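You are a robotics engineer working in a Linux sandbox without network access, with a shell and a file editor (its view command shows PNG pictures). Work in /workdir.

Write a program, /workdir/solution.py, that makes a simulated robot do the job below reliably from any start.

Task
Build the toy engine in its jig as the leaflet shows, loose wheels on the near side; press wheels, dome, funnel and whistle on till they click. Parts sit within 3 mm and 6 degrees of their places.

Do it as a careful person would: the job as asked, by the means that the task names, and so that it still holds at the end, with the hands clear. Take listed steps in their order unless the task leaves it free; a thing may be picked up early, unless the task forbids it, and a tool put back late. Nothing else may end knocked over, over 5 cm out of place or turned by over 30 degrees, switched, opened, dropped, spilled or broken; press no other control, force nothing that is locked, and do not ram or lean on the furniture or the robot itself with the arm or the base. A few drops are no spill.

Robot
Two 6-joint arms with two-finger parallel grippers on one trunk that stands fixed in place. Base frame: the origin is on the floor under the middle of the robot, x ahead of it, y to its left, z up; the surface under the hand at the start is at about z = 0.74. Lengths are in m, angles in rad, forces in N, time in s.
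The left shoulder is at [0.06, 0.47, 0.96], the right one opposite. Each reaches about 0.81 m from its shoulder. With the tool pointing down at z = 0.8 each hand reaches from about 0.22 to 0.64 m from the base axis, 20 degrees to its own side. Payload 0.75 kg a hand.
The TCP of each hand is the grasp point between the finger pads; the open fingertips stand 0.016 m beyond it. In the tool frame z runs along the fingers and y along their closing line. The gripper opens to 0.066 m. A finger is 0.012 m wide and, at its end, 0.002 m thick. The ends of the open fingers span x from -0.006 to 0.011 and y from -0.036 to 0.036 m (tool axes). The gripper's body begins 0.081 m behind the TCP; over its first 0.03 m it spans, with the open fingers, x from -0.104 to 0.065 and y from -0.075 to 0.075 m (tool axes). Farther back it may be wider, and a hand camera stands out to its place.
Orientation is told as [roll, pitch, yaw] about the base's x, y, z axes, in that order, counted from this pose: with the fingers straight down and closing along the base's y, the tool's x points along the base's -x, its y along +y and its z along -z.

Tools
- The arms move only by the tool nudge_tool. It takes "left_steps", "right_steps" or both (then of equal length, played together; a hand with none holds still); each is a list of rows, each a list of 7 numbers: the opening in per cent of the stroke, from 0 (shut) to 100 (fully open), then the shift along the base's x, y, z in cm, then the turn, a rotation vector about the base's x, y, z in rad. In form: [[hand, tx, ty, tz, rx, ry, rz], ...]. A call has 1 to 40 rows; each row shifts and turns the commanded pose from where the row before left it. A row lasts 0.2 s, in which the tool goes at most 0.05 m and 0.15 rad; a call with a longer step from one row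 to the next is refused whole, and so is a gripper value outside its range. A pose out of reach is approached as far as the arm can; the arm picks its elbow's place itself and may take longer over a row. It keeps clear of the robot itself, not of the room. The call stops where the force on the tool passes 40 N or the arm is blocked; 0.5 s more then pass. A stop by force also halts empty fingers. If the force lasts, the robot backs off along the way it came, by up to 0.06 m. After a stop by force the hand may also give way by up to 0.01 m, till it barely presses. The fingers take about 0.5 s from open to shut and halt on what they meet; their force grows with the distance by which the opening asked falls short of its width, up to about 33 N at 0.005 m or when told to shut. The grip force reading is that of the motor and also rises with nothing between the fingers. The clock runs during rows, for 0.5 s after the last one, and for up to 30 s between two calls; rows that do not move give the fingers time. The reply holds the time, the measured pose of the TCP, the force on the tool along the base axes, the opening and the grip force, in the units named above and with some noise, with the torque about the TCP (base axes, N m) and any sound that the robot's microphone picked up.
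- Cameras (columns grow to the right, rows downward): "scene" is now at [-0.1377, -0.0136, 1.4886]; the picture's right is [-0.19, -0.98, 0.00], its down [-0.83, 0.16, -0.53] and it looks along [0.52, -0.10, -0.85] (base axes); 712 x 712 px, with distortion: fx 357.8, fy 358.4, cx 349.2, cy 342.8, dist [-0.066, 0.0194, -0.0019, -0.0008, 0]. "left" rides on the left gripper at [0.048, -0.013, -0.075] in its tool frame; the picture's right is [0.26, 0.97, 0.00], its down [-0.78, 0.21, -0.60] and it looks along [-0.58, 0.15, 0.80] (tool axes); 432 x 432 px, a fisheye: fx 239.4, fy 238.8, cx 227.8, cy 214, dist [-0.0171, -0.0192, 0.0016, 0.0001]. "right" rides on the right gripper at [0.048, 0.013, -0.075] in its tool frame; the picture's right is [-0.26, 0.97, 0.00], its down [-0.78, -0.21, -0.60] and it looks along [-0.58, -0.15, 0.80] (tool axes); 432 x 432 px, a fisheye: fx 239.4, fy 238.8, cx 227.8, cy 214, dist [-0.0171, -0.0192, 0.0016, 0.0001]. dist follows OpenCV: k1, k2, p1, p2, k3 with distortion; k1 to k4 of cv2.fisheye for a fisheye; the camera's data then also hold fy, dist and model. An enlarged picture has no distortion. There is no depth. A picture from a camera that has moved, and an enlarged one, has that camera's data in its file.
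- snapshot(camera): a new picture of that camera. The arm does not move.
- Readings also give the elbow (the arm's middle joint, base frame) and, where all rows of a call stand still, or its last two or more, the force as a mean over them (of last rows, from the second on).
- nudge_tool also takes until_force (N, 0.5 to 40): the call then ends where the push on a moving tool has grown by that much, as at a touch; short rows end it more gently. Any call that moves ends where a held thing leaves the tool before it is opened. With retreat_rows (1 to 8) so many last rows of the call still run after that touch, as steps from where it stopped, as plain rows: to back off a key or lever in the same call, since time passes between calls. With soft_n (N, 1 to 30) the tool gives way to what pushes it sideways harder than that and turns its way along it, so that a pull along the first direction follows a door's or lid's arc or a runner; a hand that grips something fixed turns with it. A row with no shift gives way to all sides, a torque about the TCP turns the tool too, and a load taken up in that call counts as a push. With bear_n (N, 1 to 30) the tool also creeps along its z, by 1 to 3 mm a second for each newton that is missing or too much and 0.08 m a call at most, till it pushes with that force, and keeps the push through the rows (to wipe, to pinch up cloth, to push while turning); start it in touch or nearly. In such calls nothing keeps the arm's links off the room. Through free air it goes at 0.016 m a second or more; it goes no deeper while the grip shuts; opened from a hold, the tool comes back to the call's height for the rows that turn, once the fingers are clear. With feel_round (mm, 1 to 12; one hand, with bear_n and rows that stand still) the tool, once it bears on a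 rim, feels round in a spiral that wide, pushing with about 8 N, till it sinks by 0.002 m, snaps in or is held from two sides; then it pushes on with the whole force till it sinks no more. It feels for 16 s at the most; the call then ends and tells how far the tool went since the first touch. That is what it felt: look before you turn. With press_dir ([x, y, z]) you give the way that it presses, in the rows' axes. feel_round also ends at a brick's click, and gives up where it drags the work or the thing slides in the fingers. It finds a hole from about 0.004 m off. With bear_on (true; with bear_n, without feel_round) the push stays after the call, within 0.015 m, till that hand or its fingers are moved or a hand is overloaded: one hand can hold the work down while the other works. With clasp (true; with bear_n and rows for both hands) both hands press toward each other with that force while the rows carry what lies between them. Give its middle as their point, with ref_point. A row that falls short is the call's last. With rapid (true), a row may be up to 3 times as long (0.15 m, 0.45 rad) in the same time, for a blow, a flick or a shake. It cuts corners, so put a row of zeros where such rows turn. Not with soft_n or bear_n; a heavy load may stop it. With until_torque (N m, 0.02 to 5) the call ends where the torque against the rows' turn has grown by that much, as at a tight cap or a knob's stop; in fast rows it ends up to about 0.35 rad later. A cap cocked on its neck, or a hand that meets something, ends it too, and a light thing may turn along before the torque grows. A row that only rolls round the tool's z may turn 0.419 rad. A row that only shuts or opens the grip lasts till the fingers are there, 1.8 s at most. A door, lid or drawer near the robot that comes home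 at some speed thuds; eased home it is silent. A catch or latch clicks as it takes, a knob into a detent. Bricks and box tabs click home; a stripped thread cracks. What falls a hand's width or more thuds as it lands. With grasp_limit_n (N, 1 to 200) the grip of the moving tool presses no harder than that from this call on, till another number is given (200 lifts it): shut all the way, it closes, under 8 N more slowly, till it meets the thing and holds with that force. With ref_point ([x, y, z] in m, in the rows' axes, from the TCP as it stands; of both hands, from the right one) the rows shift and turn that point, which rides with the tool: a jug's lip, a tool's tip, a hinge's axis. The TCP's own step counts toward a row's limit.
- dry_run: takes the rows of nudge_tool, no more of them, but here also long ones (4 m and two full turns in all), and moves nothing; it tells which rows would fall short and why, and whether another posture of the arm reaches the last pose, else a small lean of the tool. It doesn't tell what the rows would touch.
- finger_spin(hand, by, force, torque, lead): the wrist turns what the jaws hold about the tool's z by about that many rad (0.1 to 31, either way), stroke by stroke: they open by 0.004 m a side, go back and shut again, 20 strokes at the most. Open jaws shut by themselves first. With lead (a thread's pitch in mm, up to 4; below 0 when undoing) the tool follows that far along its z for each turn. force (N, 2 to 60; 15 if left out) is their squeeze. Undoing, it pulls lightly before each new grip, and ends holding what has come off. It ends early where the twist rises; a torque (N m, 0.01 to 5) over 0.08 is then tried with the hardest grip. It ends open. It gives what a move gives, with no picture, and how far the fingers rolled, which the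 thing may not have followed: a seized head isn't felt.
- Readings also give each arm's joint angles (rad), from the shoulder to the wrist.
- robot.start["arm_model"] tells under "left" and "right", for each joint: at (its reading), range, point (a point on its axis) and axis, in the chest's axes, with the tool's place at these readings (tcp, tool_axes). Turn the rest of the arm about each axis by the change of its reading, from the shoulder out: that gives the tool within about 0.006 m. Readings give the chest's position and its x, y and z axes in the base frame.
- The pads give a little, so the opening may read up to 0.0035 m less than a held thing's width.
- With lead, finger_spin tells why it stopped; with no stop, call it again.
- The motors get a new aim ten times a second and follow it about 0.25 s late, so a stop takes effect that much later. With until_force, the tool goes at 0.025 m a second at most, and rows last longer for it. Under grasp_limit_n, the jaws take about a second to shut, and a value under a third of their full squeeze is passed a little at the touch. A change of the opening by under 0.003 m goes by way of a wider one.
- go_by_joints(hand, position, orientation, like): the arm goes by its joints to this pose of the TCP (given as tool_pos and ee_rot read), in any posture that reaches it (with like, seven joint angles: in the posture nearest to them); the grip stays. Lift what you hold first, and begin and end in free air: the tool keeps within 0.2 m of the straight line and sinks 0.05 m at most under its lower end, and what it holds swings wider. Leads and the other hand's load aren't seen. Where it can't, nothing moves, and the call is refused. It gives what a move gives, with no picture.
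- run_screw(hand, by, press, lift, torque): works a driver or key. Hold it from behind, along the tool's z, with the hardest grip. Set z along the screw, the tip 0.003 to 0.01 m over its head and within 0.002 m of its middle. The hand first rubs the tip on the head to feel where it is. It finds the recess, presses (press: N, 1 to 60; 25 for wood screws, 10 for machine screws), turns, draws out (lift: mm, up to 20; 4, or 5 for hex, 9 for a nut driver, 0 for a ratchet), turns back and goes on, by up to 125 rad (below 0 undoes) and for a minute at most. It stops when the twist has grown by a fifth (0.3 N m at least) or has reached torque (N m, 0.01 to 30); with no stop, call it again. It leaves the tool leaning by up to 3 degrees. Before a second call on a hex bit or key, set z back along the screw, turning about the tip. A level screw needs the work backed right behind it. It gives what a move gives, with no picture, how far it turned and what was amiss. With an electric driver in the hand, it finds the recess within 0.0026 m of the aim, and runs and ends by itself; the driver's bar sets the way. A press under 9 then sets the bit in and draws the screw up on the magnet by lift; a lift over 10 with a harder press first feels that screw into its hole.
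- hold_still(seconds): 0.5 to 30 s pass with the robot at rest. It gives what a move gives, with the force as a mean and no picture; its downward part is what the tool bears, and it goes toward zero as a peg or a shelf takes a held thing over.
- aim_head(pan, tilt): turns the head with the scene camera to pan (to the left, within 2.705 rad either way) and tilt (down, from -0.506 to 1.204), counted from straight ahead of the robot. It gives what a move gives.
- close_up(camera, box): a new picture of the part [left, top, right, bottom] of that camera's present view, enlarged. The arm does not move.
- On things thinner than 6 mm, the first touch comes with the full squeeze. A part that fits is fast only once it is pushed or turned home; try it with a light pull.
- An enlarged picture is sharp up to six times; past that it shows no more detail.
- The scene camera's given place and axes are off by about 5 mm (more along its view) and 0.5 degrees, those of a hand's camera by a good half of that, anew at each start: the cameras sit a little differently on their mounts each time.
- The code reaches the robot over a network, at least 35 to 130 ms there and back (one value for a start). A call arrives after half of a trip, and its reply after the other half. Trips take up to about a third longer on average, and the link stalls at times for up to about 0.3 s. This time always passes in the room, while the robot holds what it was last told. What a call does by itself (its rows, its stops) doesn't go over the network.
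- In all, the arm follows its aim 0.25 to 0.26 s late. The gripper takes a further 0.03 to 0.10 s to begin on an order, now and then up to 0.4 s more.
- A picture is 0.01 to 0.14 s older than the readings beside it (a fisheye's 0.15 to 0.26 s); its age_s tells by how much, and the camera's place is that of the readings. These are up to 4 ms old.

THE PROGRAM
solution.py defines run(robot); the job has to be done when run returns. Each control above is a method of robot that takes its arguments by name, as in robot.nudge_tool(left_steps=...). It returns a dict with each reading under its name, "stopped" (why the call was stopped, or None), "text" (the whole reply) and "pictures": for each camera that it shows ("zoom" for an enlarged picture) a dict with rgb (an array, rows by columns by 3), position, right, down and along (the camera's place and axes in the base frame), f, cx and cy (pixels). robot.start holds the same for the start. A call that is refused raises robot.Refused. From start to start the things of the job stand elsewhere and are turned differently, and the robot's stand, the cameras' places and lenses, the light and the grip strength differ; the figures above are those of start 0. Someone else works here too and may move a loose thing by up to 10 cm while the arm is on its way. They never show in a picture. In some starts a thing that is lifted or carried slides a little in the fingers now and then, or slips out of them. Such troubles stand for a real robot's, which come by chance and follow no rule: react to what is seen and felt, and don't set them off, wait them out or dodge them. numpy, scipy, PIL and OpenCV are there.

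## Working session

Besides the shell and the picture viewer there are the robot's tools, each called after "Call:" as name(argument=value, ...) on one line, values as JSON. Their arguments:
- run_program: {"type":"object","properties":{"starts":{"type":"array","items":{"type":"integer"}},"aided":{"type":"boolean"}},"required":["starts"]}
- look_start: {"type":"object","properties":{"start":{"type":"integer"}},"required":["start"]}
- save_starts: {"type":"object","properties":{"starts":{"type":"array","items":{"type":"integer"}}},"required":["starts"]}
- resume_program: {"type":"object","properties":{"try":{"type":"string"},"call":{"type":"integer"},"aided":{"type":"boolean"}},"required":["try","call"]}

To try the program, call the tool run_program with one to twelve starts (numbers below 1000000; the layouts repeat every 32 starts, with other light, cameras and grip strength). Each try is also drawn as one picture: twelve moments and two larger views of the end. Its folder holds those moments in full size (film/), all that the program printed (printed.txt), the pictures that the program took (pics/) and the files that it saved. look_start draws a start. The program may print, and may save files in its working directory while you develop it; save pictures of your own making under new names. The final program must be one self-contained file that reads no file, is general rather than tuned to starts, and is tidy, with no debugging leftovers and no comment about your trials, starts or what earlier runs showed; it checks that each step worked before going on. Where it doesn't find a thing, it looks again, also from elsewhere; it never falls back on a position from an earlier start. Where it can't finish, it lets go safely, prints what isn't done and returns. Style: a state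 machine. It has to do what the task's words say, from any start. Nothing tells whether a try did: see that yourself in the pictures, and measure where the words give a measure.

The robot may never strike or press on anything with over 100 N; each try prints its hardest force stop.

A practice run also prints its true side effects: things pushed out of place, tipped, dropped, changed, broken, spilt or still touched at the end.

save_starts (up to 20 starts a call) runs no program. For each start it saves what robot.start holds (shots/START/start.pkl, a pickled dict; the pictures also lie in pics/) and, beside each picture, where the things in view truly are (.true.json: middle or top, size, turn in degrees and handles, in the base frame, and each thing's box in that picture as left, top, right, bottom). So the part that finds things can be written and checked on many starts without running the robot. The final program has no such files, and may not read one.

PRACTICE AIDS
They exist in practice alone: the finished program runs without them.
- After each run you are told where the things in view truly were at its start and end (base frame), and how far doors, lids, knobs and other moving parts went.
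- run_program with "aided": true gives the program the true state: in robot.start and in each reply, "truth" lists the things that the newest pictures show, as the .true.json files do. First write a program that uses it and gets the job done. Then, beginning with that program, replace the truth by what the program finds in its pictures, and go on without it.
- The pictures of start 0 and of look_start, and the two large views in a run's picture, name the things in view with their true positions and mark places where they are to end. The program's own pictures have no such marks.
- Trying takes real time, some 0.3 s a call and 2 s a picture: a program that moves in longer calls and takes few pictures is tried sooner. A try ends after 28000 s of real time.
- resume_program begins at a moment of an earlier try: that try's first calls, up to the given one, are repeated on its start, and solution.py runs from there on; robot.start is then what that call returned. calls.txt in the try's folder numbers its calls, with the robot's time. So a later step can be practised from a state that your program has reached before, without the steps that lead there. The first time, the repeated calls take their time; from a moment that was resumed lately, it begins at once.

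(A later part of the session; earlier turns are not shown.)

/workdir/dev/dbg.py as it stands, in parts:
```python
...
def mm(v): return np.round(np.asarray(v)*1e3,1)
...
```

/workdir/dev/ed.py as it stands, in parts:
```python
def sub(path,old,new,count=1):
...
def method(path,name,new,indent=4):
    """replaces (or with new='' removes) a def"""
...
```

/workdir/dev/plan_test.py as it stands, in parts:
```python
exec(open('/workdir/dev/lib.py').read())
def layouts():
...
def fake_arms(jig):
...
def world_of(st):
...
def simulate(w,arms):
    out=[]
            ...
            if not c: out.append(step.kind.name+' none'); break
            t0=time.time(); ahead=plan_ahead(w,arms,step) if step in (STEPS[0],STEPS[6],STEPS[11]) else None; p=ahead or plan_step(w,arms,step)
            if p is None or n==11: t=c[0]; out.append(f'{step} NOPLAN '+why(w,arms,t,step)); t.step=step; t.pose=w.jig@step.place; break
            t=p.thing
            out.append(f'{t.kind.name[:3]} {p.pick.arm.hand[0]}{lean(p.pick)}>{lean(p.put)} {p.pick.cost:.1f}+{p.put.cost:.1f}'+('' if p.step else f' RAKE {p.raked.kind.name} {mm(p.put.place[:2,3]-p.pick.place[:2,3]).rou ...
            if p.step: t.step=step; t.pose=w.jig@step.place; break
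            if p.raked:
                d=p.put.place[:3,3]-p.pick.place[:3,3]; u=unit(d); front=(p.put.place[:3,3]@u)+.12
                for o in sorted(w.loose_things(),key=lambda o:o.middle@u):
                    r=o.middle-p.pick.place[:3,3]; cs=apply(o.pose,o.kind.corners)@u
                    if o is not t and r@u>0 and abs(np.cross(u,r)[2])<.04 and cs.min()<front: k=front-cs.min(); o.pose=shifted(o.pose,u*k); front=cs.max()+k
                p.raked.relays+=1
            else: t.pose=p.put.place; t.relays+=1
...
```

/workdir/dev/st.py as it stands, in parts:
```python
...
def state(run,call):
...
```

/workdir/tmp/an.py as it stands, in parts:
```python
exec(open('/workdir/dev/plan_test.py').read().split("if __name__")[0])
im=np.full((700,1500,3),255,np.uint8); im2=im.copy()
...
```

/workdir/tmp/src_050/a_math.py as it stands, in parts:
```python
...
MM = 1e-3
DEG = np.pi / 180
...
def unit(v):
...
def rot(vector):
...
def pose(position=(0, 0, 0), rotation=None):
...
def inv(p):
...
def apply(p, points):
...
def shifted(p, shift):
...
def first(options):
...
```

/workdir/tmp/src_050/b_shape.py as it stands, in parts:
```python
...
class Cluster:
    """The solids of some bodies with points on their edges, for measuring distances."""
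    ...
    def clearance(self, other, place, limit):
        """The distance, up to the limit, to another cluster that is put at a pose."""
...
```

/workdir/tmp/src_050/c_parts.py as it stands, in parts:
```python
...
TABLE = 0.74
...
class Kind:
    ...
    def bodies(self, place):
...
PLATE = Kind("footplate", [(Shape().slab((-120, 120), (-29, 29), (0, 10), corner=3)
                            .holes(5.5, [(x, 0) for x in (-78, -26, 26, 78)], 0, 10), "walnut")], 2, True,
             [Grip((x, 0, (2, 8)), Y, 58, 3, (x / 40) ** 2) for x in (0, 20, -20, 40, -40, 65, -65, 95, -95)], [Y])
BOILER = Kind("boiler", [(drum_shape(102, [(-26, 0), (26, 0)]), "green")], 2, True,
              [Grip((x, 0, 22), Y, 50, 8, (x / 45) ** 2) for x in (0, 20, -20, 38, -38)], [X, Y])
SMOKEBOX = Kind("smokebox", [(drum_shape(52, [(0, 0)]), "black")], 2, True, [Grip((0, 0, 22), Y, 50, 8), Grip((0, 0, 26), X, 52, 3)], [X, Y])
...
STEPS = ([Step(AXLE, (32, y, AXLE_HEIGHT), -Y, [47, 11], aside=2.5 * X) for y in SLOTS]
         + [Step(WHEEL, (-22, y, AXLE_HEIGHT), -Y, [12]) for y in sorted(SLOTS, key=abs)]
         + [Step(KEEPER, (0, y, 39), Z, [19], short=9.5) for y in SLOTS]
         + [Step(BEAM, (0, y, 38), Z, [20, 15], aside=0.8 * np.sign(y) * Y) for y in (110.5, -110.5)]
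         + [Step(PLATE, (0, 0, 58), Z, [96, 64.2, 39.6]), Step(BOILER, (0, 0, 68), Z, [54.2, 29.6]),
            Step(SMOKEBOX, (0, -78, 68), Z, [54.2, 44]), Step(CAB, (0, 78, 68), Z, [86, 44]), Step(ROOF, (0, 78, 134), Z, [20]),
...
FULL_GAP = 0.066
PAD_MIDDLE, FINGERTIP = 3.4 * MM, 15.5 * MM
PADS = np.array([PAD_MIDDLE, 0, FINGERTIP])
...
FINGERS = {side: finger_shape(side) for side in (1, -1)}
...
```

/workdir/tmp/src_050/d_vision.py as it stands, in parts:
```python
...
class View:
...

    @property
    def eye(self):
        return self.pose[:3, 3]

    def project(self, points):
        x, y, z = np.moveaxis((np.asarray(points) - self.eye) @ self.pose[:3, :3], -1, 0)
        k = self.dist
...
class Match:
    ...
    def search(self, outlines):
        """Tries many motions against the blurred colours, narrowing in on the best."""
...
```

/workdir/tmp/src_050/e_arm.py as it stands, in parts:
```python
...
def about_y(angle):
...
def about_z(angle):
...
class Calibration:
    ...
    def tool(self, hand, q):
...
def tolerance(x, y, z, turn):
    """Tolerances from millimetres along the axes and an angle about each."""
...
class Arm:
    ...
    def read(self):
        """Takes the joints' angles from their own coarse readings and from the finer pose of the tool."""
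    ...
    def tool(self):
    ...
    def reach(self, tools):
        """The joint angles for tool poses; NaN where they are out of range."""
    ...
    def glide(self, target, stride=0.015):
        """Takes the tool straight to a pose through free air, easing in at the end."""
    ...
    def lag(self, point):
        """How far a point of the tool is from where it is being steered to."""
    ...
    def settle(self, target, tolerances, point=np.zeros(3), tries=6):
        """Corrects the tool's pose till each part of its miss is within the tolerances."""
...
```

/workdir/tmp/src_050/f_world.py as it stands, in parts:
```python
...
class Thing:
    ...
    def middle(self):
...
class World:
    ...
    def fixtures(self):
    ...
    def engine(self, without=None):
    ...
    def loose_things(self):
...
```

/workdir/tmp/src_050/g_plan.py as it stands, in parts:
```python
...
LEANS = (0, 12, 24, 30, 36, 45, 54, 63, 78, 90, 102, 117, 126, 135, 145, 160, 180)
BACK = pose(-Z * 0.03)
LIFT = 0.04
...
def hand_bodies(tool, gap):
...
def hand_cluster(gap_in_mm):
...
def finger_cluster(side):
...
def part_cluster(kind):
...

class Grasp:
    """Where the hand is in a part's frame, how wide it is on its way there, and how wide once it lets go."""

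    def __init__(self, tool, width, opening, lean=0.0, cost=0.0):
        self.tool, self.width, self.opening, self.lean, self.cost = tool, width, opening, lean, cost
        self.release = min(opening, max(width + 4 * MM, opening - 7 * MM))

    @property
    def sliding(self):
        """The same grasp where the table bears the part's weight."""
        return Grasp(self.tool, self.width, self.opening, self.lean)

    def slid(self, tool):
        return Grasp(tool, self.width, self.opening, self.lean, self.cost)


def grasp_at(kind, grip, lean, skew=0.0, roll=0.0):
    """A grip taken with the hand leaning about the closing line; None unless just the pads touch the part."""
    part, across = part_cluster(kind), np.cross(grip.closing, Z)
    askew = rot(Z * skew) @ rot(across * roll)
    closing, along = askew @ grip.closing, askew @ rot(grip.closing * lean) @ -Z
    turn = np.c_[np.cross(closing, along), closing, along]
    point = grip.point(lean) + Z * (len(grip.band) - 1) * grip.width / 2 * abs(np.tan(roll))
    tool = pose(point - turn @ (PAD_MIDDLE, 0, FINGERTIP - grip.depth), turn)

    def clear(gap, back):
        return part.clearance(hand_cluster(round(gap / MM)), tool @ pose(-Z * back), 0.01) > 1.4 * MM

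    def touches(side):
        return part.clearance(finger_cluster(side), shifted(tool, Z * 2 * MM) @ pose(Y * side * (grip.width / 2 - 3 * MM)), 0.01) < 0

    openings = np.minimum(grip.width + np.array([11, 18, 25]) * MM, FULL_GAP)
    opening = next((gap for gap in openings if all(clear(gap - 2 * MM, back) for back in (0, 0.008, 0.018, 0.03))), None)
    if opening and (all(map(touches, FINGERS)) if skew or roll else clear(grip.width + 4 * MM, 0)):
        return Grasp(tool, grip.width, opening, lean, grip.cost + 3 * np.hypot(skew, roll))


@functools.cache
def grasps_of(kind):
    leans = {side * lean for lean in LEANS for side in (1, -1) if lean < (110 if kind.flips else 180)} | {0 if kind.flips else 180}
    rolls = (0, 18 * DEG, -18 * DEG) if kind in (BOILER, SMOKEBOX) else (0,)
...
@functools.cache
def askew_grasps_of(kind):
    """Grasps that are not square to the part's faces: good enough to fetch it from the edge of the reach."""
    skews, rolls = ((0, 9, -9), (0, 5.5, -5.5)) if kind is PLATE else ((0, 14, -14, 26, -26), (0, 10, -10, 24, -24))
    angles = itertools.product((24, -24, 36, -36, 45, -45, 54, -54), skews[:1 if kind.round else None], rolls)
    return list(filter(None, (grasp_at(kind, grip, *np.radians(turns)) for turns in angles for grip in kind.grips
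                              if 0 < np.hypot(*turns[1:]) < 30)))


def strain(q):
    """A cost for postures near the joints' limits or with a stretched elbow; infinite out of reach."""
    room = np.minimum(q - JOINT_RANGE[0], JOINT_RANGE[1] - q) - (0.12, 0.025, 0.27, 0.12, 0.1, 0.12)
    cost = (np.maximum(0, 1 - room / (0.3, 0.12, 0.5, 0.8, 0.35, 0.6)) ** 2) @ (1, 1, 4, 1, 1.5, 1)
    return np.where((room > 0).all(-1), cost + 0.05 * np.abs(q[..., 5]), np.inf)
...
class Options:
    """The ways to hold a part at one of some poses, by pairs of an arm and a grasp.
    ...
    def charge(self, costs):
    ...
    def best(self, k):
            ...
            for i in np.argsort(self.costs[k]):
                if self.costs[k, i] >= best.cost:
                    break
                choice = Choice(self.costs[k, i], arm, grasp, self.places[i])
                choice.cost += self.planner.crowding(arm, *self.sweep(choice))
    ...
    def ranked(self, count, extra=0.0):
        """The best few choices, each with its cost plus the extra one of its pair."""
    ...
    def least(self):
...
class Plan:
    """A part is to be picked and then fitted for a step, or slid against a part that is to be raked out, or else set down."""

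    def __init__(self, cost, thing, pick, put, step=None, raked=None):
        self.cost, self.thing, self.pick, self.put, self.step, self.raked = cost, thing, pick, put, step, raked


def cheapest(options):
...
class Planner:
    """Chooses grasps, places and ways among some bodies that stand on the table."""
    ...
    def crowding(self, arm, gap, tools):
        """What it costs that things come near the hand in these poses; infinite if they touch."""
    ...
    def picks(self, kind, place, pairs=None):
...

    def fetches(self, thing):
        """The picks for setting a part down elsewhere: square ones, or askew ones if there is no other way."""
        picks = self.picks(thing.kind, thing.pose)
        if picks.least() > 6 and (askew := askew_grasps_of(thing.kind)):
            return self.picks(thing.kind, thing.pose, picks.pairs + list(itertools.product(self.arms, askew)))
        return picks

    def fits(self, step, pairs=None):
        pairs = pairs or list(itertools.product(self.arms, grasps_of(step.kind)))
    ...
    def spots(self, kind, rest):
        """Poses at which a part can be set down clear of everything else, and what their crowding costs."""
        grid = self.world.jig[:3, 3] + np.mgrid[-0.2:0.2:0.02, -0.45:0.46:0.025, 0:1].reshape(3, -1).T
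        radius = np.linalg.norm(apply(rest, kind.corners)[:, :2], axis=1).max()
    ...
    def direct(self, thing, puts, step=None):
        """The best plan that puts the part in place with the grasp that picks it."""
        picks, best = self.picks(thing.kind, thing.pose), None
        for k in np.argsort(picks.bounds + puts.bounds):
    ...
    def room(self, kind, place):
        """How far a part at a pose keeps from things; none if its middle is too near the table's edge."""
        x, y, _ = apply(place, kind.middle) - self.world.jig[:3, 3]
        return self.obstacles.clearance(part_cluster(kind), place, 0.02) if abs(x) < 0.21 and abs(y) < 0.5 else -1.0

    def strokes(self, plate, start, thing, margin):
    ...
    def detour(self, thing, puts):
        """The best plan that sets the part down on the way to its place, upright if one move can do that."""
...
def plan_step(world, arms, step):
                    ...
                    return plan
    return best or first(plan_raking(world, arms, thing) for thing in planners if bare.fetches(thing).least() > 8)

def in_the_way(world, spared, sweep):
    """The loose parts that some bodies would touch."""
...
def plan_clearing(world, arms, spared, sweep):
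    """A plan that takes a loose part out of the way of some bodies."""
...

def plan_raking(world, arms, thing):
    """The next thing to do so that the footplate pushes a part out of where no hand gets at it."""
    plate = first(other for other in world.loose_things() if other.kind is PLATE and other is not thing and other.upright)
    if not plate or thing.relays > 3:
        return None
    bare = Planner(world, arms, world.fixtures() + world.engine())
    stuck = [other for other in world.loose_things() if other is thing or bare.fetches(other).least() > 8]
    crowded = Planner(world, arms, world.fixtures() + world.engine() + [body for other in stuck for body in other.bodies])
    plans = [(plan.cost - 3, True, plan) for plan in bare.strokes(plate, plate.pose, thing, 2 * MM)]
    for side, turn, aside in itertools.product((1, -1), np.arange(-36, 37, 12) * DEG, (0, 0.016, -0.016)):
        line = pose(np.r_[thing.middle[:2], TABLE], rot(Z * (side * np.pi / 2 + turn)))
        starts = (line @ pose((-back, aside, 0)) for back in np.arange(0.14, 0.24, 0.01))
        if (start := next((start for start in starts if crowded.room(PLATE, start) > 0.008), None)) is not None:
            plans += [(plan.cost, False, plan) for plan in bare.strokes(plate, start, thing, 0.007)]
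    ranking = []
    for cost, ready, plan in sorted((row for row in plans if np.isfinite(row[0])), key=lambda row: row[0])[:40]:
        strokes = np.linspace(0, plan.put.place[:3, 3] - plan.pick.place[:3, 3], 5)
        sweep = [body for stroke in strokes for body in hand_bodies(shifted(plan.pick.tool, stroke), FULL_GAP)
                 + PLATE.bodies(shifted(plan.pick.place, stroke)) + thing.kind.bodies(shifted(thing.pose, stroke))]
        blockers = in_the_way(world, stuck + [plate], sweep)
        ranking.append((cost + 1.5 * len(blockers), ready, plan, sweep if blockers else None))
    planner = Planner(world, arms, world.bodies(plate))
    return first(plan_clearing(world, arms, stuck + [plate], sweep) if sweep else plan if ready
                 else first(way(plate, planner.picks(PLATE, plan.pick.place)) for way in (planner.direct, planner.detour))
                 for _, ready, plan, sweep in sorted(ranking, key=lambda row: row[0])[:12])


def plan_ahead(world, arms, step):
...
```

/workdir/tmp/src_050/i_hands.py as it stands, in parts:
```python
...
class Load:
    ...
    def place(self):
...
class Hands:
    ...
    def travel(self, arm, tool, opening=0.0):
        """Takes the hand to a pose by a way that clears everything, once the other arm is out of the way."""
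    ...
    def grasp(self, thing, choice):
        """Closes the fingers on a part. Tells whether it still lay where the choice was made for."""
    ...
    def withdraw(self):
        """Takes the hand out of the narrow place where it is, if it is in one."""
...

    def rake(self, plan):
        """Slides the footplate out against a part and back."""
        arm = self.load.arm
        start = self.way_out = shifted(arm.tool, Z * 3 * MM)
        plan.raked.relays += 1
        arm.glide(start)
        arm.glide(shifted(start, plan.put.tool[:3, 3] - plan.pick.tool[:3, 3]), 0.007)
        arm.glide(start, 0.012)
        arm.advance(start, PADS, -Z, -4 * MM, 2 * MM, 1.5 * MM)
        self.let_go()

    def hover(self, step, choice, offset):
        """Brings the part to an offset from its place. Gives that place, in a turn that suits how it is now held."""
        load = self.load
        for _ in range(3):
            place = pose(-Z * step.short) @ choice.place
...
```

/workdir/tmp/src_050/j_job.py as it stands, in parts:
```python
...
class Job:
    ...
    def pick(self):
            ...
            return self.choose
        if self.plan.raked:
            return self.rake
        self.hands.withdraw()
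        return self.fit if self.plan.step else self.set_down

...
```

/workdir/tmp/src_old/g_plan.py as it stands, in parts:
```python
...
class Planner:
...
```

```bash
cd /workdir; cat > tmp/e.py <<'E'
import sys; sys.path.insert(0,'/workdir/dev')
from ed import *
method('g','askew_grasps_of','''def askew_grasps_of(kind):
    """More grasps, at any lean and not all square to the part's faces: good enough to fetch it from the edge of the reach."""
    random, grasps = np.random.default_rng(0), []
    for _ in range(800):
        lean = random.choice((1, -1)) * random.uniform(15, 70 if random.random() < 0.85 else 110)
        askew = random.uniform(-1, 1, 2) * ((9, 5.5) if kind is PLATE else (26, 24)) * (random.random() < 0.75)
        grasps.append(grasp_at(kind, random.choice(kind.grips), *np.radians((lean, *askew))))
    return list(filter(None, grasps))
''',0)
sub('g','grip.cost + 3 * np.hypot(skew, roll))','grip.cost + 3 * np.hypot(skew * (not kind.round), roll))')
sub('g','''    @property
    def sliding(self):
        """The same grasp where the table bears the part's weight."""
        return Grasp(self.tool, self.width, self.opening, self.lean)

''','')
sub('g','''    """A part is to be picked and then fitted for a step, or slid against a part that is to be raked out, or else set down."""

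    def __init__(self, cost, thing, pick, put, step=None, raked=None):
        self.cost, self.thing, self.pick, self.put, self.step, self.raked = cost, thing, pick, put, step, raked
''','''    """A part is to be picked and then fitted for a step, or used to rake another one out by a stroke, or else set down."""

    def __init__(self, cost, thing, pick, put, step=None):
        self.cost, self.thing, self.pick, self.put, self.step = cost, thing, pick, put, step
        self.raked, self.stroke = None, None
''')
method('g','strokes','''    def strokes(self, thing):
        """Straight pushes that bring a part to where it can be picked, with their costs, the best first."""
        strokes = []
        for heading in np.arange(16) * np.pi / 8:
            way, shorter = rot(Z * heading) @ X, np.inf
            for length in np.arange(0.03, 0.28, 0.03):
                moved = shifted(thing.pose, way * length)
                if shorter < 1.5 or self.room(thing.kind, moved) < 4 * MM:
                    break
                fetch = self.picks(thing.kind, moved).least()
                strokes.append((0.7 * fetch + 0.3 * min(shorter, 8) + 10 * length, way * length))
                shorter = fetch
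        return sorted((stroke for stroke in strokes if stroke[0] < 9), key=lambda stroke: stroke[0])

    def rakes(self, thing, stroke):
        """The ways to hold the footplate aslant, with its lower end just above the table, so that it can push a part along a stroke."""
        way, part, places, costs = unit(stroke), Cluster(thing.bodies), [], []
        line = pose(np.r_[thing.middle[:2], TABLE + 4 * MM], np.c_[way, np.cross(Z, way), Z])
        for dip, aside in itertools.product((8, 25, 45, 70, 90, 110) * np.array(DEG), (0, 0.012, -0.012)):
            tilted = pose(rotation=about_y(dip))
            corners = apply(tilted, PLATE.corners)
            starts = (line @ shifted(tilted, (-corners[corners[:, 2].argmin(), 0] - back, aside, -corners[:, 2].min()))
                      for back in np.arange(0.01, 0.09, 0.003))
            start = next((start for start in starts if part.clearance(part_cluster(PLATE), start, 0.01) > 7 * MM), None)
            if start is not None and min(self.room(PLATE, shifted(start, stroke * share)) for share in (0, 0.33, 0.67, 1)) > 6 * MM:
                places += list(start @ PLATE.symmetries)
                costs += [40 * abs(aside) + 3 * (np.sin(dip) * ConvexHull(thing.kind.corners).volume / 8e-5) ** 2] * len(PLATE.symmetries)
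        if not places:
            return None
        options = Options(self, list(itertools.product(self.arms, grasps_of(PLATE))), np.array(places), stroke, True)
        options.charge(costs)
        return options
''')
sub('g','''        """How far a part at a pose keeps from things; none if its middle is too near the table's edge."""
        x, y, _ = apply(place, kind.middle) - self.world.jig[:3, 3]
        return self.obstacles.clearance(part_cluster(kind), place, 0.02) if abs(x) < 0.21 and abs(y) < 0.5 else -1.0
''','''        """How far a part at a pose keeps from things."""
        return self.obstacles.clearance(part_cluster(kind), place, 0.02)
''')
method('g','plan_raking','''def plan_raking(world, arms, thing):
    """The next thing to do so that the footplate pushes a part out of where no hand gets at it."""
    plate = first(other for other in world.loose_things() if other.kind is PLATE and other is not thing)
    if not plate or thing.relays > 3:
        return None
    bare, planner = Planner(world, arms, world.fixtures() + world.engine()), Planner(world, arms, world.bodies(plate))
    among, plans = Planner(world, arms, [body for body in world.bodies(thing) if body.shape not in PLATE.pieces[0]]), []
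    for cost, stroke in bare.strokes(thing)[:14]:
        if plans and cost > min(plan.cost for plan in plans) - 1:
            break
        shares = np.linspace(0, 1, 6)
        path = [body for share in shares for body in thing.kind.bodies(shifted(thing.pose, stroke * share))]
        blockers = in_the_way(world, [thing], path)
        rakes = (bare if blockers else among).rakes(thing, stroke) or bare.rakes(thing, stroke)
        if rakes and np.isfinite(rakes.least()):
            put = rakes.ranked(1)[0]
            path += [body for share in shares for body in hand_bodies(shifted(put.tool, stroke * share), FULL_GAP)
                     + PLATE.bodies(shifted(put.place, stroke * share))]
            blockers = set(blockers + in_the_way(world, [thing, plate], path))
            plan = plan_clearing(world, arms, [thing], path) if blockers else planner.direct(plate, rakes)
            if plan and not blockers:
                plan.raked, plan.stroke = thing, stroke
            if plan := plan or not blockers and planner.detour(plate, rakes):
                plan.cost = cost + put.cost + (plan.cost - put.cost if plan.raked else 2 + 2 * len(blockers)) + 2 * (not plan.raked)
                plans.append(plan)
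    return cheapest(plans)
''',0)
method('i','rake','''    def rake(self, plan):
        """Pushes a part over the table with the lower end of the footplate, and lays that back."""
        load, arm, thing = self.load, self.load.arm, plan.raked
        self.travel(arm, pose(Z * 0.035) @ plan.put.place @ load.hold)
        self.look()
        start, corners = plan.put.place @ load.hold, apply(plan.put.place, PLATE.corners)
        self.way_out = shifted(start, Z * LIFT)
        thing.relays += 1
        arm.glide(shifted(start, Z * 4 * MM))
        arm.settle(start, tolerance(2, 2, 1.2, 0.03), apply(inv(start), corners[corners[:, 2].argmin()]), tries=4)
        arm.glide(shifted(start, plan.stroke + unit(plan.stroke) * 8 * MM), 0.008)
        self.way_out, thing.pose = shifted(arm.tool, Z * LIFT - unit(plan.stroke) * 0.025), shifted(thing.pose, plan.stroke)
        self.withdraw()
        self.set_down(plan.pick)
''')
sub('j','''        if self.plan.raked:
            return self.rake
        self.hands.withdraw()
        return self.fit if self.plan.step else self.set_down''','''        self.hands.withdraw()
        return self.fit if self.plan.step else self.rake if self.plan.raked else self.set_down''')
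sub('/workdir/dev/plan_test.py','''mm(p.put.place[:2,3]-p.pick.place[:2,3]).round()}''','''mm(p.stroke[:2]).round()} dip {np.degrees(np.arcsin(min(1,abs(p.put.place[2,0])))):.0f}''')
sub('/workdir/dev/plan_test.py','''                d=p.put.place[:3,3]-p.pick.place[:3,3]; u=unit(d); front=(p.put.place[:3,3]@u)+.12
                for o in sorted(w.loose_things(),key=lambda o:o.middle@u):
                    r=o.middle-p.pick.place[:3,3]; cs=apply(o.pose,o.kind.corners)@u
                    if o is not t and r@u>0 and abs(np.cross(u,r)[2])<.04 and cs.min()<front: k=front-cs.min(); o.pose=shifted(o.pose,u*k); front=cs.max()+k
''','''                p.raked.pose=shifted(p.raked.pose,p.stroke)
''')
sub('/workdir/dev/plan_test.py',"(STEPS[0],STEPS[6],STEPS[11])","(STEPS[0],STEPS[11])")
E
python3 tmp/e.py; (Q=1 timeout 550 python3 dev/plan_test.py 1 6 > tmp/a.txt 2>&1 & Q=1 timeout 550 python3 dev/plan_test.py 3 10 > tmp/b.txt 2>&1; wait); cat tmp/a.txt tmp/b.txt
```

```text
{'axle': 48, 'wheel': 32, 'keeper': 126, 'buffer beam': 84, 'footplate': 131, 'boiler': 283, 'smokebox': 84, 'cab': 64, 'roof': 32, 'dome': 32, 'funnel': 54, 'whistle': 32} 1.9s
1 [ 0.53 -0.  ] 19s rel 5 ahead 1 clear 0 whe l45>45 2.8+1.2 AHEAD; foo l45>65 1.9+4.2 RAKE buffer beam [ 0. 90.] dip 70
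6 [ 0.48 -0.  ] 104s rel 2 ahead 11 clear 0 whe l36>54 0.7+4.1; kee l45>45 1.3+4.1; foo r30>22 0.6+0.6 RAKE buffer beam [ 0. 90.] dip 8; foo l12>12 0.1+0.1 AHEAD 5s; foo l0>0 0.0+0.0 AHEAD 7s; foo l0>0 0.0+0.0 AHEAD 8s; foo l0>0 0.0+0.0 AHEAD 8s; foo l0>0 0.0+0.0 AHEAD 7s; foo l0>0 0.0+0.0 AHEAD 8s; foo l0>0 0.0+0.0 AHEAD 8s; foo l0>0 0.0+0.0 AHEAD 8s; foo l0>0 0.0+0.0 AHEAD 7s; foo l0>0 0.0+0.0 AHEAD 8s; foo l0>0 0.0+0.0 AHEAD 6s; the footplate at +0 mm NOPLAN [at [0.56 0.45] picks 41/3 fits 153/3]; the boiler at +0 mm NOPLAN [at [ 0.65 -0.03] picks 0/0 fits 313/3]
{'axle': 48, 'wheel': 32, 'keeper': 126, 'buffer beam': 84, 'footplate': 131, 'boiler': 283, 'smokebox': 84, 'cab': 64, 'roof': 32, 'dome': 32, 'funnel': 54, 'whistle': 32} 2.2s
3 [ 0.54 -0.04] 30s rel 24 ahead 0 clear 0 the wheel at -52 mm NOPLAN [at [0.4  0.38] picks 12/3 fits 3/2]; the keeper at -52 mm NOPLAN [at [0.36 0.31] picks 52/3 fits 85/3]; foo r45>65 1.2+4.6 RAKE buffer beam [  -0. -120.] dip 70; cab r63>63 2.5+4.2
10 [ 0.48 -0.09] 80s rel 3 ahead 12 clear 0 buf l50>50 3.8+2.0 AHEAD; whe r36>54 0.7+3.6; foo r12>12 0.1+0.1 AHEAD 5s; foo r12>12 0.1+0.1 AHEAD 5s; foo r12>12 0.1+0.1 AHEAD 5s; foo r12>12 0.1+0.1 AHEAD 6s; foo r12>12 0.1+0.1 AHEAD 6s; foo r12>12 0.1+0.1 AHEAD 6s; foo r12>12 0.1+0.1 AHEAD 5s; foo r12>12 0.1+0.1 AHEAD 6s; foo r12>12 0.1+0.1 AHEAD 5s; foo r12>12 0.1+0.1 AHEAD 6s; foo r12>12 0.1+0.1 AHEAD 5s; the footplate at +0 mm NOPLAN [at [ 0.34 -0.52] picks 54/3 fits 151/3]; the boiler at +0 mm NOPLAN [at [ 0.65 -0.1 ] picks 0/0 fits 282/3]
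```

```bash
cd /workdir; cat dev/log.sh; grep -n -E "PLAN|TROUBLE|survey|search" runs/050_start12/o.txt | cut -c1-190 | head -50
```

```text
#!/bin/bash
# log.sh run [from-pattern] : compact log
grep -v '^      f' /workdir/runs/$1/o.txt | awk -v pat="${2:-PLAN}" '$0~pat{p=1} p' | sed 's/  */ /g; s/\[ /[/g' | cut -c1-${3:-170}
3:   9   survey missing [] fallen []
19: 197 PLAN s83 [the axle at +52 mm] axle at [351. 417.] left lean 45>45 w 8.0 cost 1.0+1.2 FIT 17s
22: 218   search v24 [('axle', array([435., 371., 773.]))]
23: 218 PLAN s88 [the axle at +52 mm] axle at [435. 371.] left lean 45>45 w 8.0 cost 1.0+1.2 FIT 4s
63: 274 PLAN s133 [the axle at +0 mm] axle at [458. 200.] left lean 45>45 w 8.0 cost 1.0+1.2 FIT 1s
99: 333 PLAN s180 [the axle at -52 mm] axle at [636. 164.] left lean 54>39 w 8.0 cost 1.5+1.0 FIT 1s
138: 398 PLAN s233 [the wheel at +0 mm] wheel at [302. 215.] left lean 36>54 w 44.0 cost 0.6+2.0 FIT 1s
162: 447 PLAN s274 [the wheel at +52 mm] wheel at [381. 271.] left lean 36>55 w 44.0 cost 0.6+3.4 FIT 0s
186: 500 PLAN s319 [the wheel at -52 mm] wheel at [370. 188.] left lean 36>54 w 44.0 cost 0.6+4.2 FIT 0s
382: 820 PLAN s551 [the keeper at +52 mm] keeper at [511. 412.] left lean 24>24 w 14.8 cost 0.4+2.3 FIT 2s
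411: 913 PLAN s623 [the keeper at +0 mm] keeper at [575.  97.] left lean 12>12 w 14.8 cost 1.0+0.3 to [310. 144.] 2s
423: 956 PLAN s653 [the keeper at +0 mm] keeper at [311. 144.] right lean 30>30 w 39.6 cost 0.9+1.1 FIT 3s
428: 982 TROUBLE something holds the right hand up
432: 992   survey missing [] fallen []
433: 992 PLAN s677 [the keeper at +0 mm] keeper at [272. 147.] left lean 24>24 w 14.8 cost 0.4+2.4 FIT 1s
437:1013 TROUBLE something holds the left hand up
441:1021   survey missing [] fallen []
442:1021 PLAN s697 [the keeper at +0 mm] keeper at [263. 145.] left lean 24>24 w 14.8 cost 0.4+2.4 FIT 1s
446:1040 TROUBLE something holds the left hand up
450:1048   survey missing [] fallen [('keeper', array([306., 156., 747.]))]
451:1048 PLAN s716 [the keeper at +0 mm] keeper at [306. 156.] left lean 45>45 w 39.6 cost 1.0+1.1 to [510. 444.] 2s
463:1096 PLAN s744 [the keeper at +0 mm] keeper at [513. 444.] left lean 24>24 w 14.8 cost 0.4+2.4 FIT 1s
489:1166 TROUBLE there is no way to fit the keeper at -52 mm
493:1179   survey missing [] fallen []
494:1179 TROUBLE there is no way to fit the keeper at -52 mm
498:1179   survey missing [] fallen []
499:1179 TROUBLE there is no way to fit the keeper at -52 mm
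```

```bash
cd /workdir; cat > tmp/e.py <<'E'
import sys,re; sys.path.insert(0,'/workdir/dev')
from ed import *
s=open('/workdir/src/g_plan.py').read()
a=s.index('class Grasp:'); b=s.index('def strain(q)')
s=s[:a]+'''class Grasp:
    """Where the hand is in a part's frame, how wide it is on the part, and how wide on its way there."""

    def __init__(self, tool, width, opening, lean=0.0, cost=0.0):
        self.tool, self.width, self.opening, self.lean, self.cost = tool, width, opening, lean, cost

    @property
    def release(self):
        """How wide the hand has to open to let go."""
        return min(self.opening, max(self.width + 4 * MM, self.opening - 7 * MM))

    def slid(self, tool):
        return Grasp(tool, self.width, self.opening, self.lean, self.cost)


class GripGrasp(Grasp):
    """A grip taken with the hand leaning about the closing line, and perhaps askew. It has no opening unless just the pads touch the part."""

    def __init__(self, kind, grip, lean, skew=0.0, roll=0.0):
        askew = about_z(skew) @ rot(np.cross(grip.closing, Z) * roll)
        closing, along = askew @ grip.closing, askew @ rot(grip.closing * lean) @ -Z
        turn = np.c_[np.cross(closing, along), closing, along]
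        point = grip.point(lean) + Z * (len(grip.band) - 1) * grip.width / 2 * abs(np.tan(roll))
        self.tool = pose(point - turn @ (PAD_MIDDLE, 0, FINGERTIP - grip.depth), turn)
        self.kind, self.width, self.lean, self.askew = kind, grip.width, lean, np.hypot(skew * (not kind.round), roll)
        self.cost = grip.cost + 3 * self.askew

    def clear(self, gap, back):
        return part_cluster(self.kind).clearance(hand_cluster(round(gap / MM)), self.tool @ pose(-Z * back), 0.01) > 1.4 * MM

    def touches(self, side):
        finger = shifted(self.tool, Z * 2 * MM) @ pose(Y * side * (self.width / 2 - 3 * MM))
        return part_cluster(self.kind).clearance(finger_cluster(side), finger, 0.01) < 0

    @functools.cached_property
    def opening(self):
        if not (all(map(self.touches, FINGERS)) if self.askew else self.clear(self.width + 4 * MM, 0)):
            return None
        return first(gap for gap in np.minimum(self.width + np.array([11, 18, 25]) * MM, FULL_GAP)
                     if all(self.clear(gap - 2 * MM, back) for back in (0, 0.008, 0.018, 0.03)))


@functools.cache
def grasps_of(kind):
    leans = {side * lean for lean in LEANS for side in (1, -1) if lean < (110 if kind.flips else 180)} | {0 if kind.flips else 180}
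    rolls = (0, 18 * DEG, -18 * DEG) if kind in (BOILER, SMOKEBOX) else (0,)
    grasps = [GripGrasp(kind, grip, lean * DEG, 0, roll) for grip in kind.grips for lean in sorted(leans) for roll in rolls
              if not roll or grip.closing is Y]
    return [grasp for grasp in grasps if grasp.opening]


@functools.cache
def askew_grasps_of(kind):
    """More grasps, at any lean and not all square to the part's faces: good enough to fetch it from the edge of the reach."""
    random, count = np.random.default_rng(0), 1500 if kind.round else 6000
    leans = random.choice((1, -1), count) * random.triangular(0, 40, 120, count)
    askew = random.uniform(-1, 1, (count, 2)) * ((9, 5.5) if kind is PLATE else (26, 24)) * (random.random((count, 2)) < 0.75)
    return [GripGrasp(kind, random.choice(kind.grips), *angles) for angles in np.radians(np.c_[leans, askew])]


'''+s[b:]
open('/workdir/src/g_plan.py','w').write(s)
sub('g','''                if self.costs[k, i] >= best.cost:
                    break
''','''                if self.costs[k, i] >= best.cost or not grasp.opening:
                    break
''')
method('g','fetches','''    def fetches(self, thing):
        """The picks for setting a part down elsewhere: square ones, and askew ones if those are hard."""
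        picks = self.picks(thing.kind, thing.pose)
        if picks.least() <= 4.5:
            return picks
        askew = self.picks(thing.kind, thing.pose, list(itertools.product(self.arms, askew_grasps_of(thing.kind))))
        return self.picks(thing.kind, thing.pose, picks.pairs + [(choice.arm, choice.grasp) for choice in askew.ranked(8)])
''')
sub('g','(0.12, 0.025, 0.27, 0.12, 0.1, 0.12)','(0.12, 0.025, 0.2, 0.12, 0.07, 0.12)')
sub('g','(0.3, 0.12, 0.5, 0.8, 0.35, 0.6)) ** 2) @ (1, 1, 4, 1, 1.5, 1)','(0.3, 0.12, 0.57, 0.8, 0.38, 0.6)) ** 2) @ (1, 1, 5.2, 1, 1.8, 1)')
sub('g',"np.mgrid[-0.2:0.2:0.02, -0.45:0.46:0.025, 0:1]","np.mgrid[-0.22:0.2:0.02, -0.45:0.46:0.025, 0:1]")
sub('g',"picks, best = self.picks(thing.kind, thing.pose), None","picks, best = self.picks(thing.kind, thing.pose, puts.pairs), None")
sub('g',"options = Options(self, list(itertools.product(self.arms, grasps_of(PLATE))), np.array(places), stroke, True)",
 "pairs = [(arm, grasp) for arm in self.arms for grasp in grasps_of(PLATE) if abs(grasp.lean) < 60 * DEG]\n        options = Options(self, pairs, np.array(places), stroke, True)")
sub('g',"plan.cost = cost + put.cost + (plan.cost - put.cost if plan.raked else 2 + 2 * len(blockers)) + 2 * (not plan.raked)",
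 "plan.cost += cost + (0 if plan.raked else put.cost + 2 * len(blockers))")
E
python3 tmp/e.py; (Q=1 timeout 550 python3 dev/plan_test.py 1 6 12 > tmp/a.txt 2>&1 & Q=1 timeout 550 python3 dev/plan_test.py 3 10 14 > tmp/b.txt 2>&1; wait); cat tmp/a.txt tmp/b.txt | grep -v '^{'
```

```text
1 [ 0.53 -0.  ] 28s rel 5 ahead 1 clear 0 whe l43>43 2.9+1.1 AHEAD; foo l45>65 1.9+4.2 RAKE buffer beam [ 0. 90.] dip 70 10s
6 [ 0.48 -0.  ] 16s rel 1 ahead 2 clear 0 boi r45>45 3.3+2.4 AHEAD; buf r40>40 4.9+1.6 AHEAD; whe l36>54 0.7+4.1; kee l45>45 1.3+4.1
12 [ 0.49 -0.01] 39s rel 3 ahead 0 clear 0 whe l36>54 0.6+4.7; the keeper at -52 mm NOPLAN [at [0.81 0.16] picks 0/0 fits 114/3]; foo r30>60 0.6+2.4 RAKE dome [23. 55.] dip 90 14s; dom l45>45 2.7+5.3
3 [ 0.54 -0.04] 18s rel 4 ahead 0 clear 0 foo r45>65 1.2+4.6 RAKE buffer beam [  -0. -120.] dip 70 5s; cab r63>63 2.5+4.2
10 [ 0.48 -0.09] 24s rel 3 ahead 1 clear 0 buf l47>47 4.1+3.3 AHEAD 4s; whe r36>54 0.7+3.6; foo r12>58 0.3+19.5 RAKE boiler [-55. -23.] dip 70 8s
14 [ 0.49 -0.11] 20s rel 3 ahead 0 clear 0 whe l24>67 0.3+4.4; whe r36>54 0.7+3.7
```

```bash
cd /workdir; sed -n 423,447p runs/050_start12/o.txt | sed 's/  */ /g' | cut -c1-200;  sed -n 3,6p runs/050_start12/o.txt | cut -c1-200; grep -n -B4 "something holds" runs/050_start{6,14,15}/o.txt | sed 's/  */ /g' | cut -c1-200
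```

```text
 956 PLAN s653 [the keeper at +0 mm] keeper at [311. 144.] right lean 30>30 w 39.6 cost 0.9+1.1 FIT 3s
 956 PICK call 653 real 1016
 976 locate keeper v99 0.83/44 True [ 0.4 0.1 1.2 0. -0. -17.5]
 979 locate keeper v100 0.77/60 True [ 0.2 -0. -0.4 -0. -0. -17. ]
 980 settle n 0 [-1. 0.7 -0.9 0.4 -1.7 1.7]
 982 TROUBLE something holds the right hand up
 982 RECOVER call 666 real 1035
 983 SURVEY call 667 real 1036
 992 review: unsecured []
 992 survey missing [] fallen []
 992 PLAN s677 [the keeper at +0 mm] keeper at [272. 147.] left lean 24>24 w 14.8 cost 0.4+2.4 FIT 1s
 992 PICK call 677 real 1060
1009 locate keeper v109 0.89/43 True [ 4.5 -2.5 1.4 0. 0. -12.7]
1012 locate keeper v110 0.91/55 True [-0.4 -0.3 0.7 0. 0. 1.6]
1013 TROUBLE something holds the left hand up
1013 RECOVER call 686 real 1073
1014 SURVEY call 687 real 1073
1021 review: unsecured []
1021 survey missing [] fallen []
1021 PLAN s697 [the keeper at +0 mm] keeper at [263. 145.] left lean 24>24 w 14.8 cost 0.4+2.4 FIT 1s
1021 PICK call 697 real 1095
1036 locate keeper v119 0.91/43 True [ 4.4 -2.1 1. 0. -0. -4.9]
1039 locate keeper v120 0.95/53 True [-0.2 -0. 0.6 -0. -0. -2.8]
1040 TROUBLE something holds the left hand up
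1040 RECOVER call 705 real 1106
   9   survey missing [] fallen []
   9 CALIBRATE call 11 real 70
  44   engine v10 0.94/255 [-0.  0. -0.]
  54   engine v11 0.98/95 [ 0.  -0.1  0.1]
runs/050_start6/o.txt-314- 728 locate wheel v125 0.99/44 True [-1.4 1.3 -0.4 0. 0. 0. ]
runs/050_start6/o.txt-315- 728 PRESS call 546 real 891
runs/050_start6/o.txt-316- 728 T before flush [(-2, 773, 90), (-31, 773, 90)]
runs/050_start6/o.txt-317- 747 engine v126 0.86/249 [-0.5 1.3 0.4]
runs/050_start6/o.txt:318: 749 TROUBLE something holds the right hand up
--
runs/050_start14/o.txt-190- 481 AX #327 - - 79/1/87 ['fit', 'lower', 'advance']
runs/050_start14/o.txt-191- 482 AX #328 79/24/112 - 79/1/87 ['fit', 'lower', 'advance']
runs/050_start14/o.txt-192- 482 adv True n 4 end 13.5 miss [ -0.5 1.6 -13.8 1.4 2.6 5.5] lag [ 3.5 -3.5 1.6]
runs/050_start14/o.txt-193- 483 AX #329 80/23/113 - 79/1/87 ['fit', 'lower', 'settle']
runs/050_start14/o.txt:194: 484 TROUBLE something holds the right hand up
--
runs/050_start15/o.txt-338- 771 PICK call 536 real 870
runs/050_start15/o.txt-339- 790 locate wheel v112 0.97/56 True [-0.5 -0.5 -0.5 0. 0. 0. ]
runs/050_start15/o.txt-340- 793 locate wheel v113 0.98/74 True [0.1 0.2 0.6 0. 0. 0. ]
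runs/050_start15/o.txt-341- 798 settle n 6 [-2.3 -0.7 -1.6 4.4 9.3 3.9]
runs/050_start15/o.txt:342: 800 TROUBLE something holds the right hand up
```

```bash
cd /workdir; cat > tmp/an.py <<'E'
exec(open('/workdir/dev/st.py').read())
for run,c in (('050_start12',666),('050_start12',686),('050_start12',705),('050_start6',560),('050_start14',330),('050_start15',556)):
    import re
    fs=[int(re.search(r'call (\d+)',l).group(1)) for l in open(f'/workdir/runs/{run}/o.txt') if 'RECOVER' in l]
    c=min(fs,key=lambda k:abs(k-c)); job=state(run,c); a=job.hands.out
    print(run,c,a.hand,'q',a.q,'dq',mm(a.q-a.goal).round(),'lag',mm(a.lag(PADS)),'F',job.link.readings[a.hand+'_force'],'tool',a.tool[:3,3],'z',a.tool[:3,2],'x',a.tool[:3,0],'elbow',job.link.readings[a.hand+'_elbow'])
    print('    ',[l for l in job.link.readings['text'].splitlines() if not l.startswith(('left_','right_','clock','chest','head'))])
E
python3 tmp/an.py; python3 dev/mont.py 4 380 runs/050_start12 v099.jpg v100.jpg v110.jpg v120.jpg
```

```text
050_start12 666 right q [1.16 1.03 0.95 0.2  0.67 2.68] dq [ -8.  -8. -13.   4.   4.   4.] lag [ -6.8  -2.7 -10.2] F [-2.0, -7.0, 7.6] tool [0.31 0.14 0.77] z [ 0.05  0.51 -0.86] x [0.09 0.86 0.51] elbow [0.1767, -0.2056, 1.0637]
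     ["right joints allow a turn about the tool's z of: [0.349, -5.76]"]
050_start12 686 left q [-0.91  0.72  1.49 -0.07  1.33 -0.35] dq [ 12. -27. -23.   3.  27. -12.] lag [ -9.9   3.9 -16.4] F [4.8, -1.1, 35.2] tool [0.3  0.13 0.79] z [-0.32  0.21 -0.92] x [-0.77  0.5   0.39] elbow [0.2055, 0.2793, 1.1488]
     ["left joints allow a turn about the tool's z of: [3.316, -2.618]"]
050_start12 705 left q [-0.95  0.71  1.49 -0.07  1.32 -0.32] dq [ -0. -29. -32.  -4.  15.  -6.] lag [ -8.   12.3 -17.6] F [5.6, -8.1, 35.9] tool [0.29 0.12 0.79] z [-0.3   0.21 -0.93] x [-0.74  0.56  0.37] elbow [0.1986, 0.273, 1.1479]
     ["left joints allow a turn about the tool's z of: [3.316, -2.618]"]
050_start6 554 right q [0.66 1.2  0.41 0.37 1.24 0.63] dq [ -1. -16. -11.  -1.   5.   1.] lag [ -3.7  -1.7 -13.9] F [-8.5, -6.1, 1.3] tool [ 0.54 -0.01  0.82] z [ 0.02  0.42 -0.91] x [-1.    0.   -0.02] elbow [0.2992, -0.2855, 1.0112]
     ["right joints allow a turn about the tool's z of: [2.443, -3.665]"]
050_start14 330 right q [ 1.12  0.82  1.52 -1.41  0.8   2.08] dq [-12.   1.  -3.   5.   8.   1.] lag [-5.5  5.5 -0.5] F [-2.5, -5.1, 4.2] tool [ 0.45 -0.06  0.79] z [ 0.81 -0.   -0.59] x [-0.59  0.   -0.81] elbow [0.1736, -0.2323, 1.1213]
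     ["right joints allow a turn about the tool's z of: [0.873, -5.061]"]
050_start15 553 right q [ 1.07  1.04  0.99 -0.58  1.1  -1.52] dq [  1.  -9.  -2.   2. -15.   2.] lag [-1.1 -5.9 -5.6] F [1.1, 1.2, 1.8] tool [ 0.42 -0.    0.76] z [ 0.48 -0.13 -0.87] x [ 0.83 -0.23  0.5 ] elbow [0.1959, -0.2159, 1.0617]
     ["right joints allow a turn about the tool's z of: [4.538, -1.396]"]
```

View /workdir/tmp/m.png

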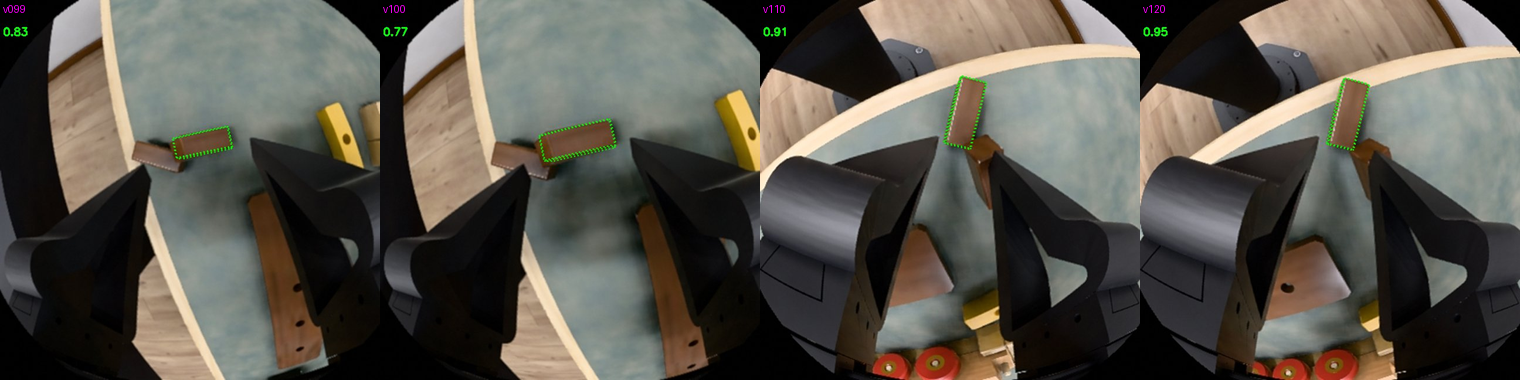

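```bash
cd /workdir; grep -A8 "^10 boiler" tmp/reach.txt; cat > tmp/an.py <<'E'
exec(open('/workdir/dev/plan_test.py').read().split("if __name__")[0])
w=world_of(10); arms=fake_arms(w.jig); bare=Planner(w,arms,w.fixtures()+w.engine())
t=[t for t in w.things if t.kind is BOILER][0]
o=bare.picks(t.kind,t.pose,list(itertools.product(arms,askew_grasps_of(t.kind))))
ks=np.flatnonzero(np.isfinite(o.bounds)); print(len(ks))
rows=[]
for k in ks:
    arm,g=o.pairs[k]; i=o.costs[k].argmin(); T=o.places[i]@g.tool
    r=bare.clearance(arm,hand_cluster(61),arm.reach(T),.01)[0]
    if r>0: rows.append((r,arm.hand,np.degrees(g.lean),np.degrees(g.askew),g.opening,o.bounds[k],g.clear(.064,0),g.touches(1),g.touches(-1),bare.crowding(arm,.061,[T,T@BACK])))
for r in sorted(rows,key=lambda r:-r[0])[:12]: print(r)
print(len(rows),sum(r[4] is not None for r in rows))
E
python3 tmp/an.py | sed 's/np.float64//g'
```

```text
10 boiler [168.  -7.] yaw 114 cost inf
    right grip 0 askew room 8.9 [-35. -23. -24.] az 60 q [ 0.46  1.16  0.77  0.62  0.68 -1.63]
    right grip 3 askew room 9.0 [-46. -24. -24.] az 68 q [ 0.47  1.19  0.8   0.96  0.66 -1.9 ]
    right grip 4 askew room 9.2 [-19. -25. -24.] az 40 q [ 0.48  1.19  0.63  0.16  0.81 -1.23]
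10 buffer beam [138.  97.] yaw 148 cost inf
    left grip 0 square room -1.2 [46. -0. -0.] az -32 q [-0.73  1.19  0.8   0.32  0.38  2.72]
    left grip 0 askew room 8.5 [-47. -20.   6.] az -46 q [-0.66  1.18  0.81 -0.33  0.34  0.55]
    right grip 2 square room 4.2 [-42.  -0.  -0.] az 58 q [ 0.62  1.17  0.79  0.5   0.55 -0.73]
    right grip 2 askew room 11.0 [-42.  -8.   9.] az 60 q [ 0.61  1.17  0.8   0.58  0.55 -0.6 ]
3
(0.01, 'right', (40.233630354377595), (34.42701969933395), None, (2.9940367997813064), np.False_, np.True_, np.True_, 0.0)
(0.01, 'right', (33.333376628043276), (34.814017195787166), None, (2.650512385979646), np.False_, np.True_, np.True_, 0.0)
(0.01, 'right', (-36.925474582467565), (33.47849887815161), None, (3.3344473864411257), np.False_, np.True_, np.True_, 0.0)
3 0
```

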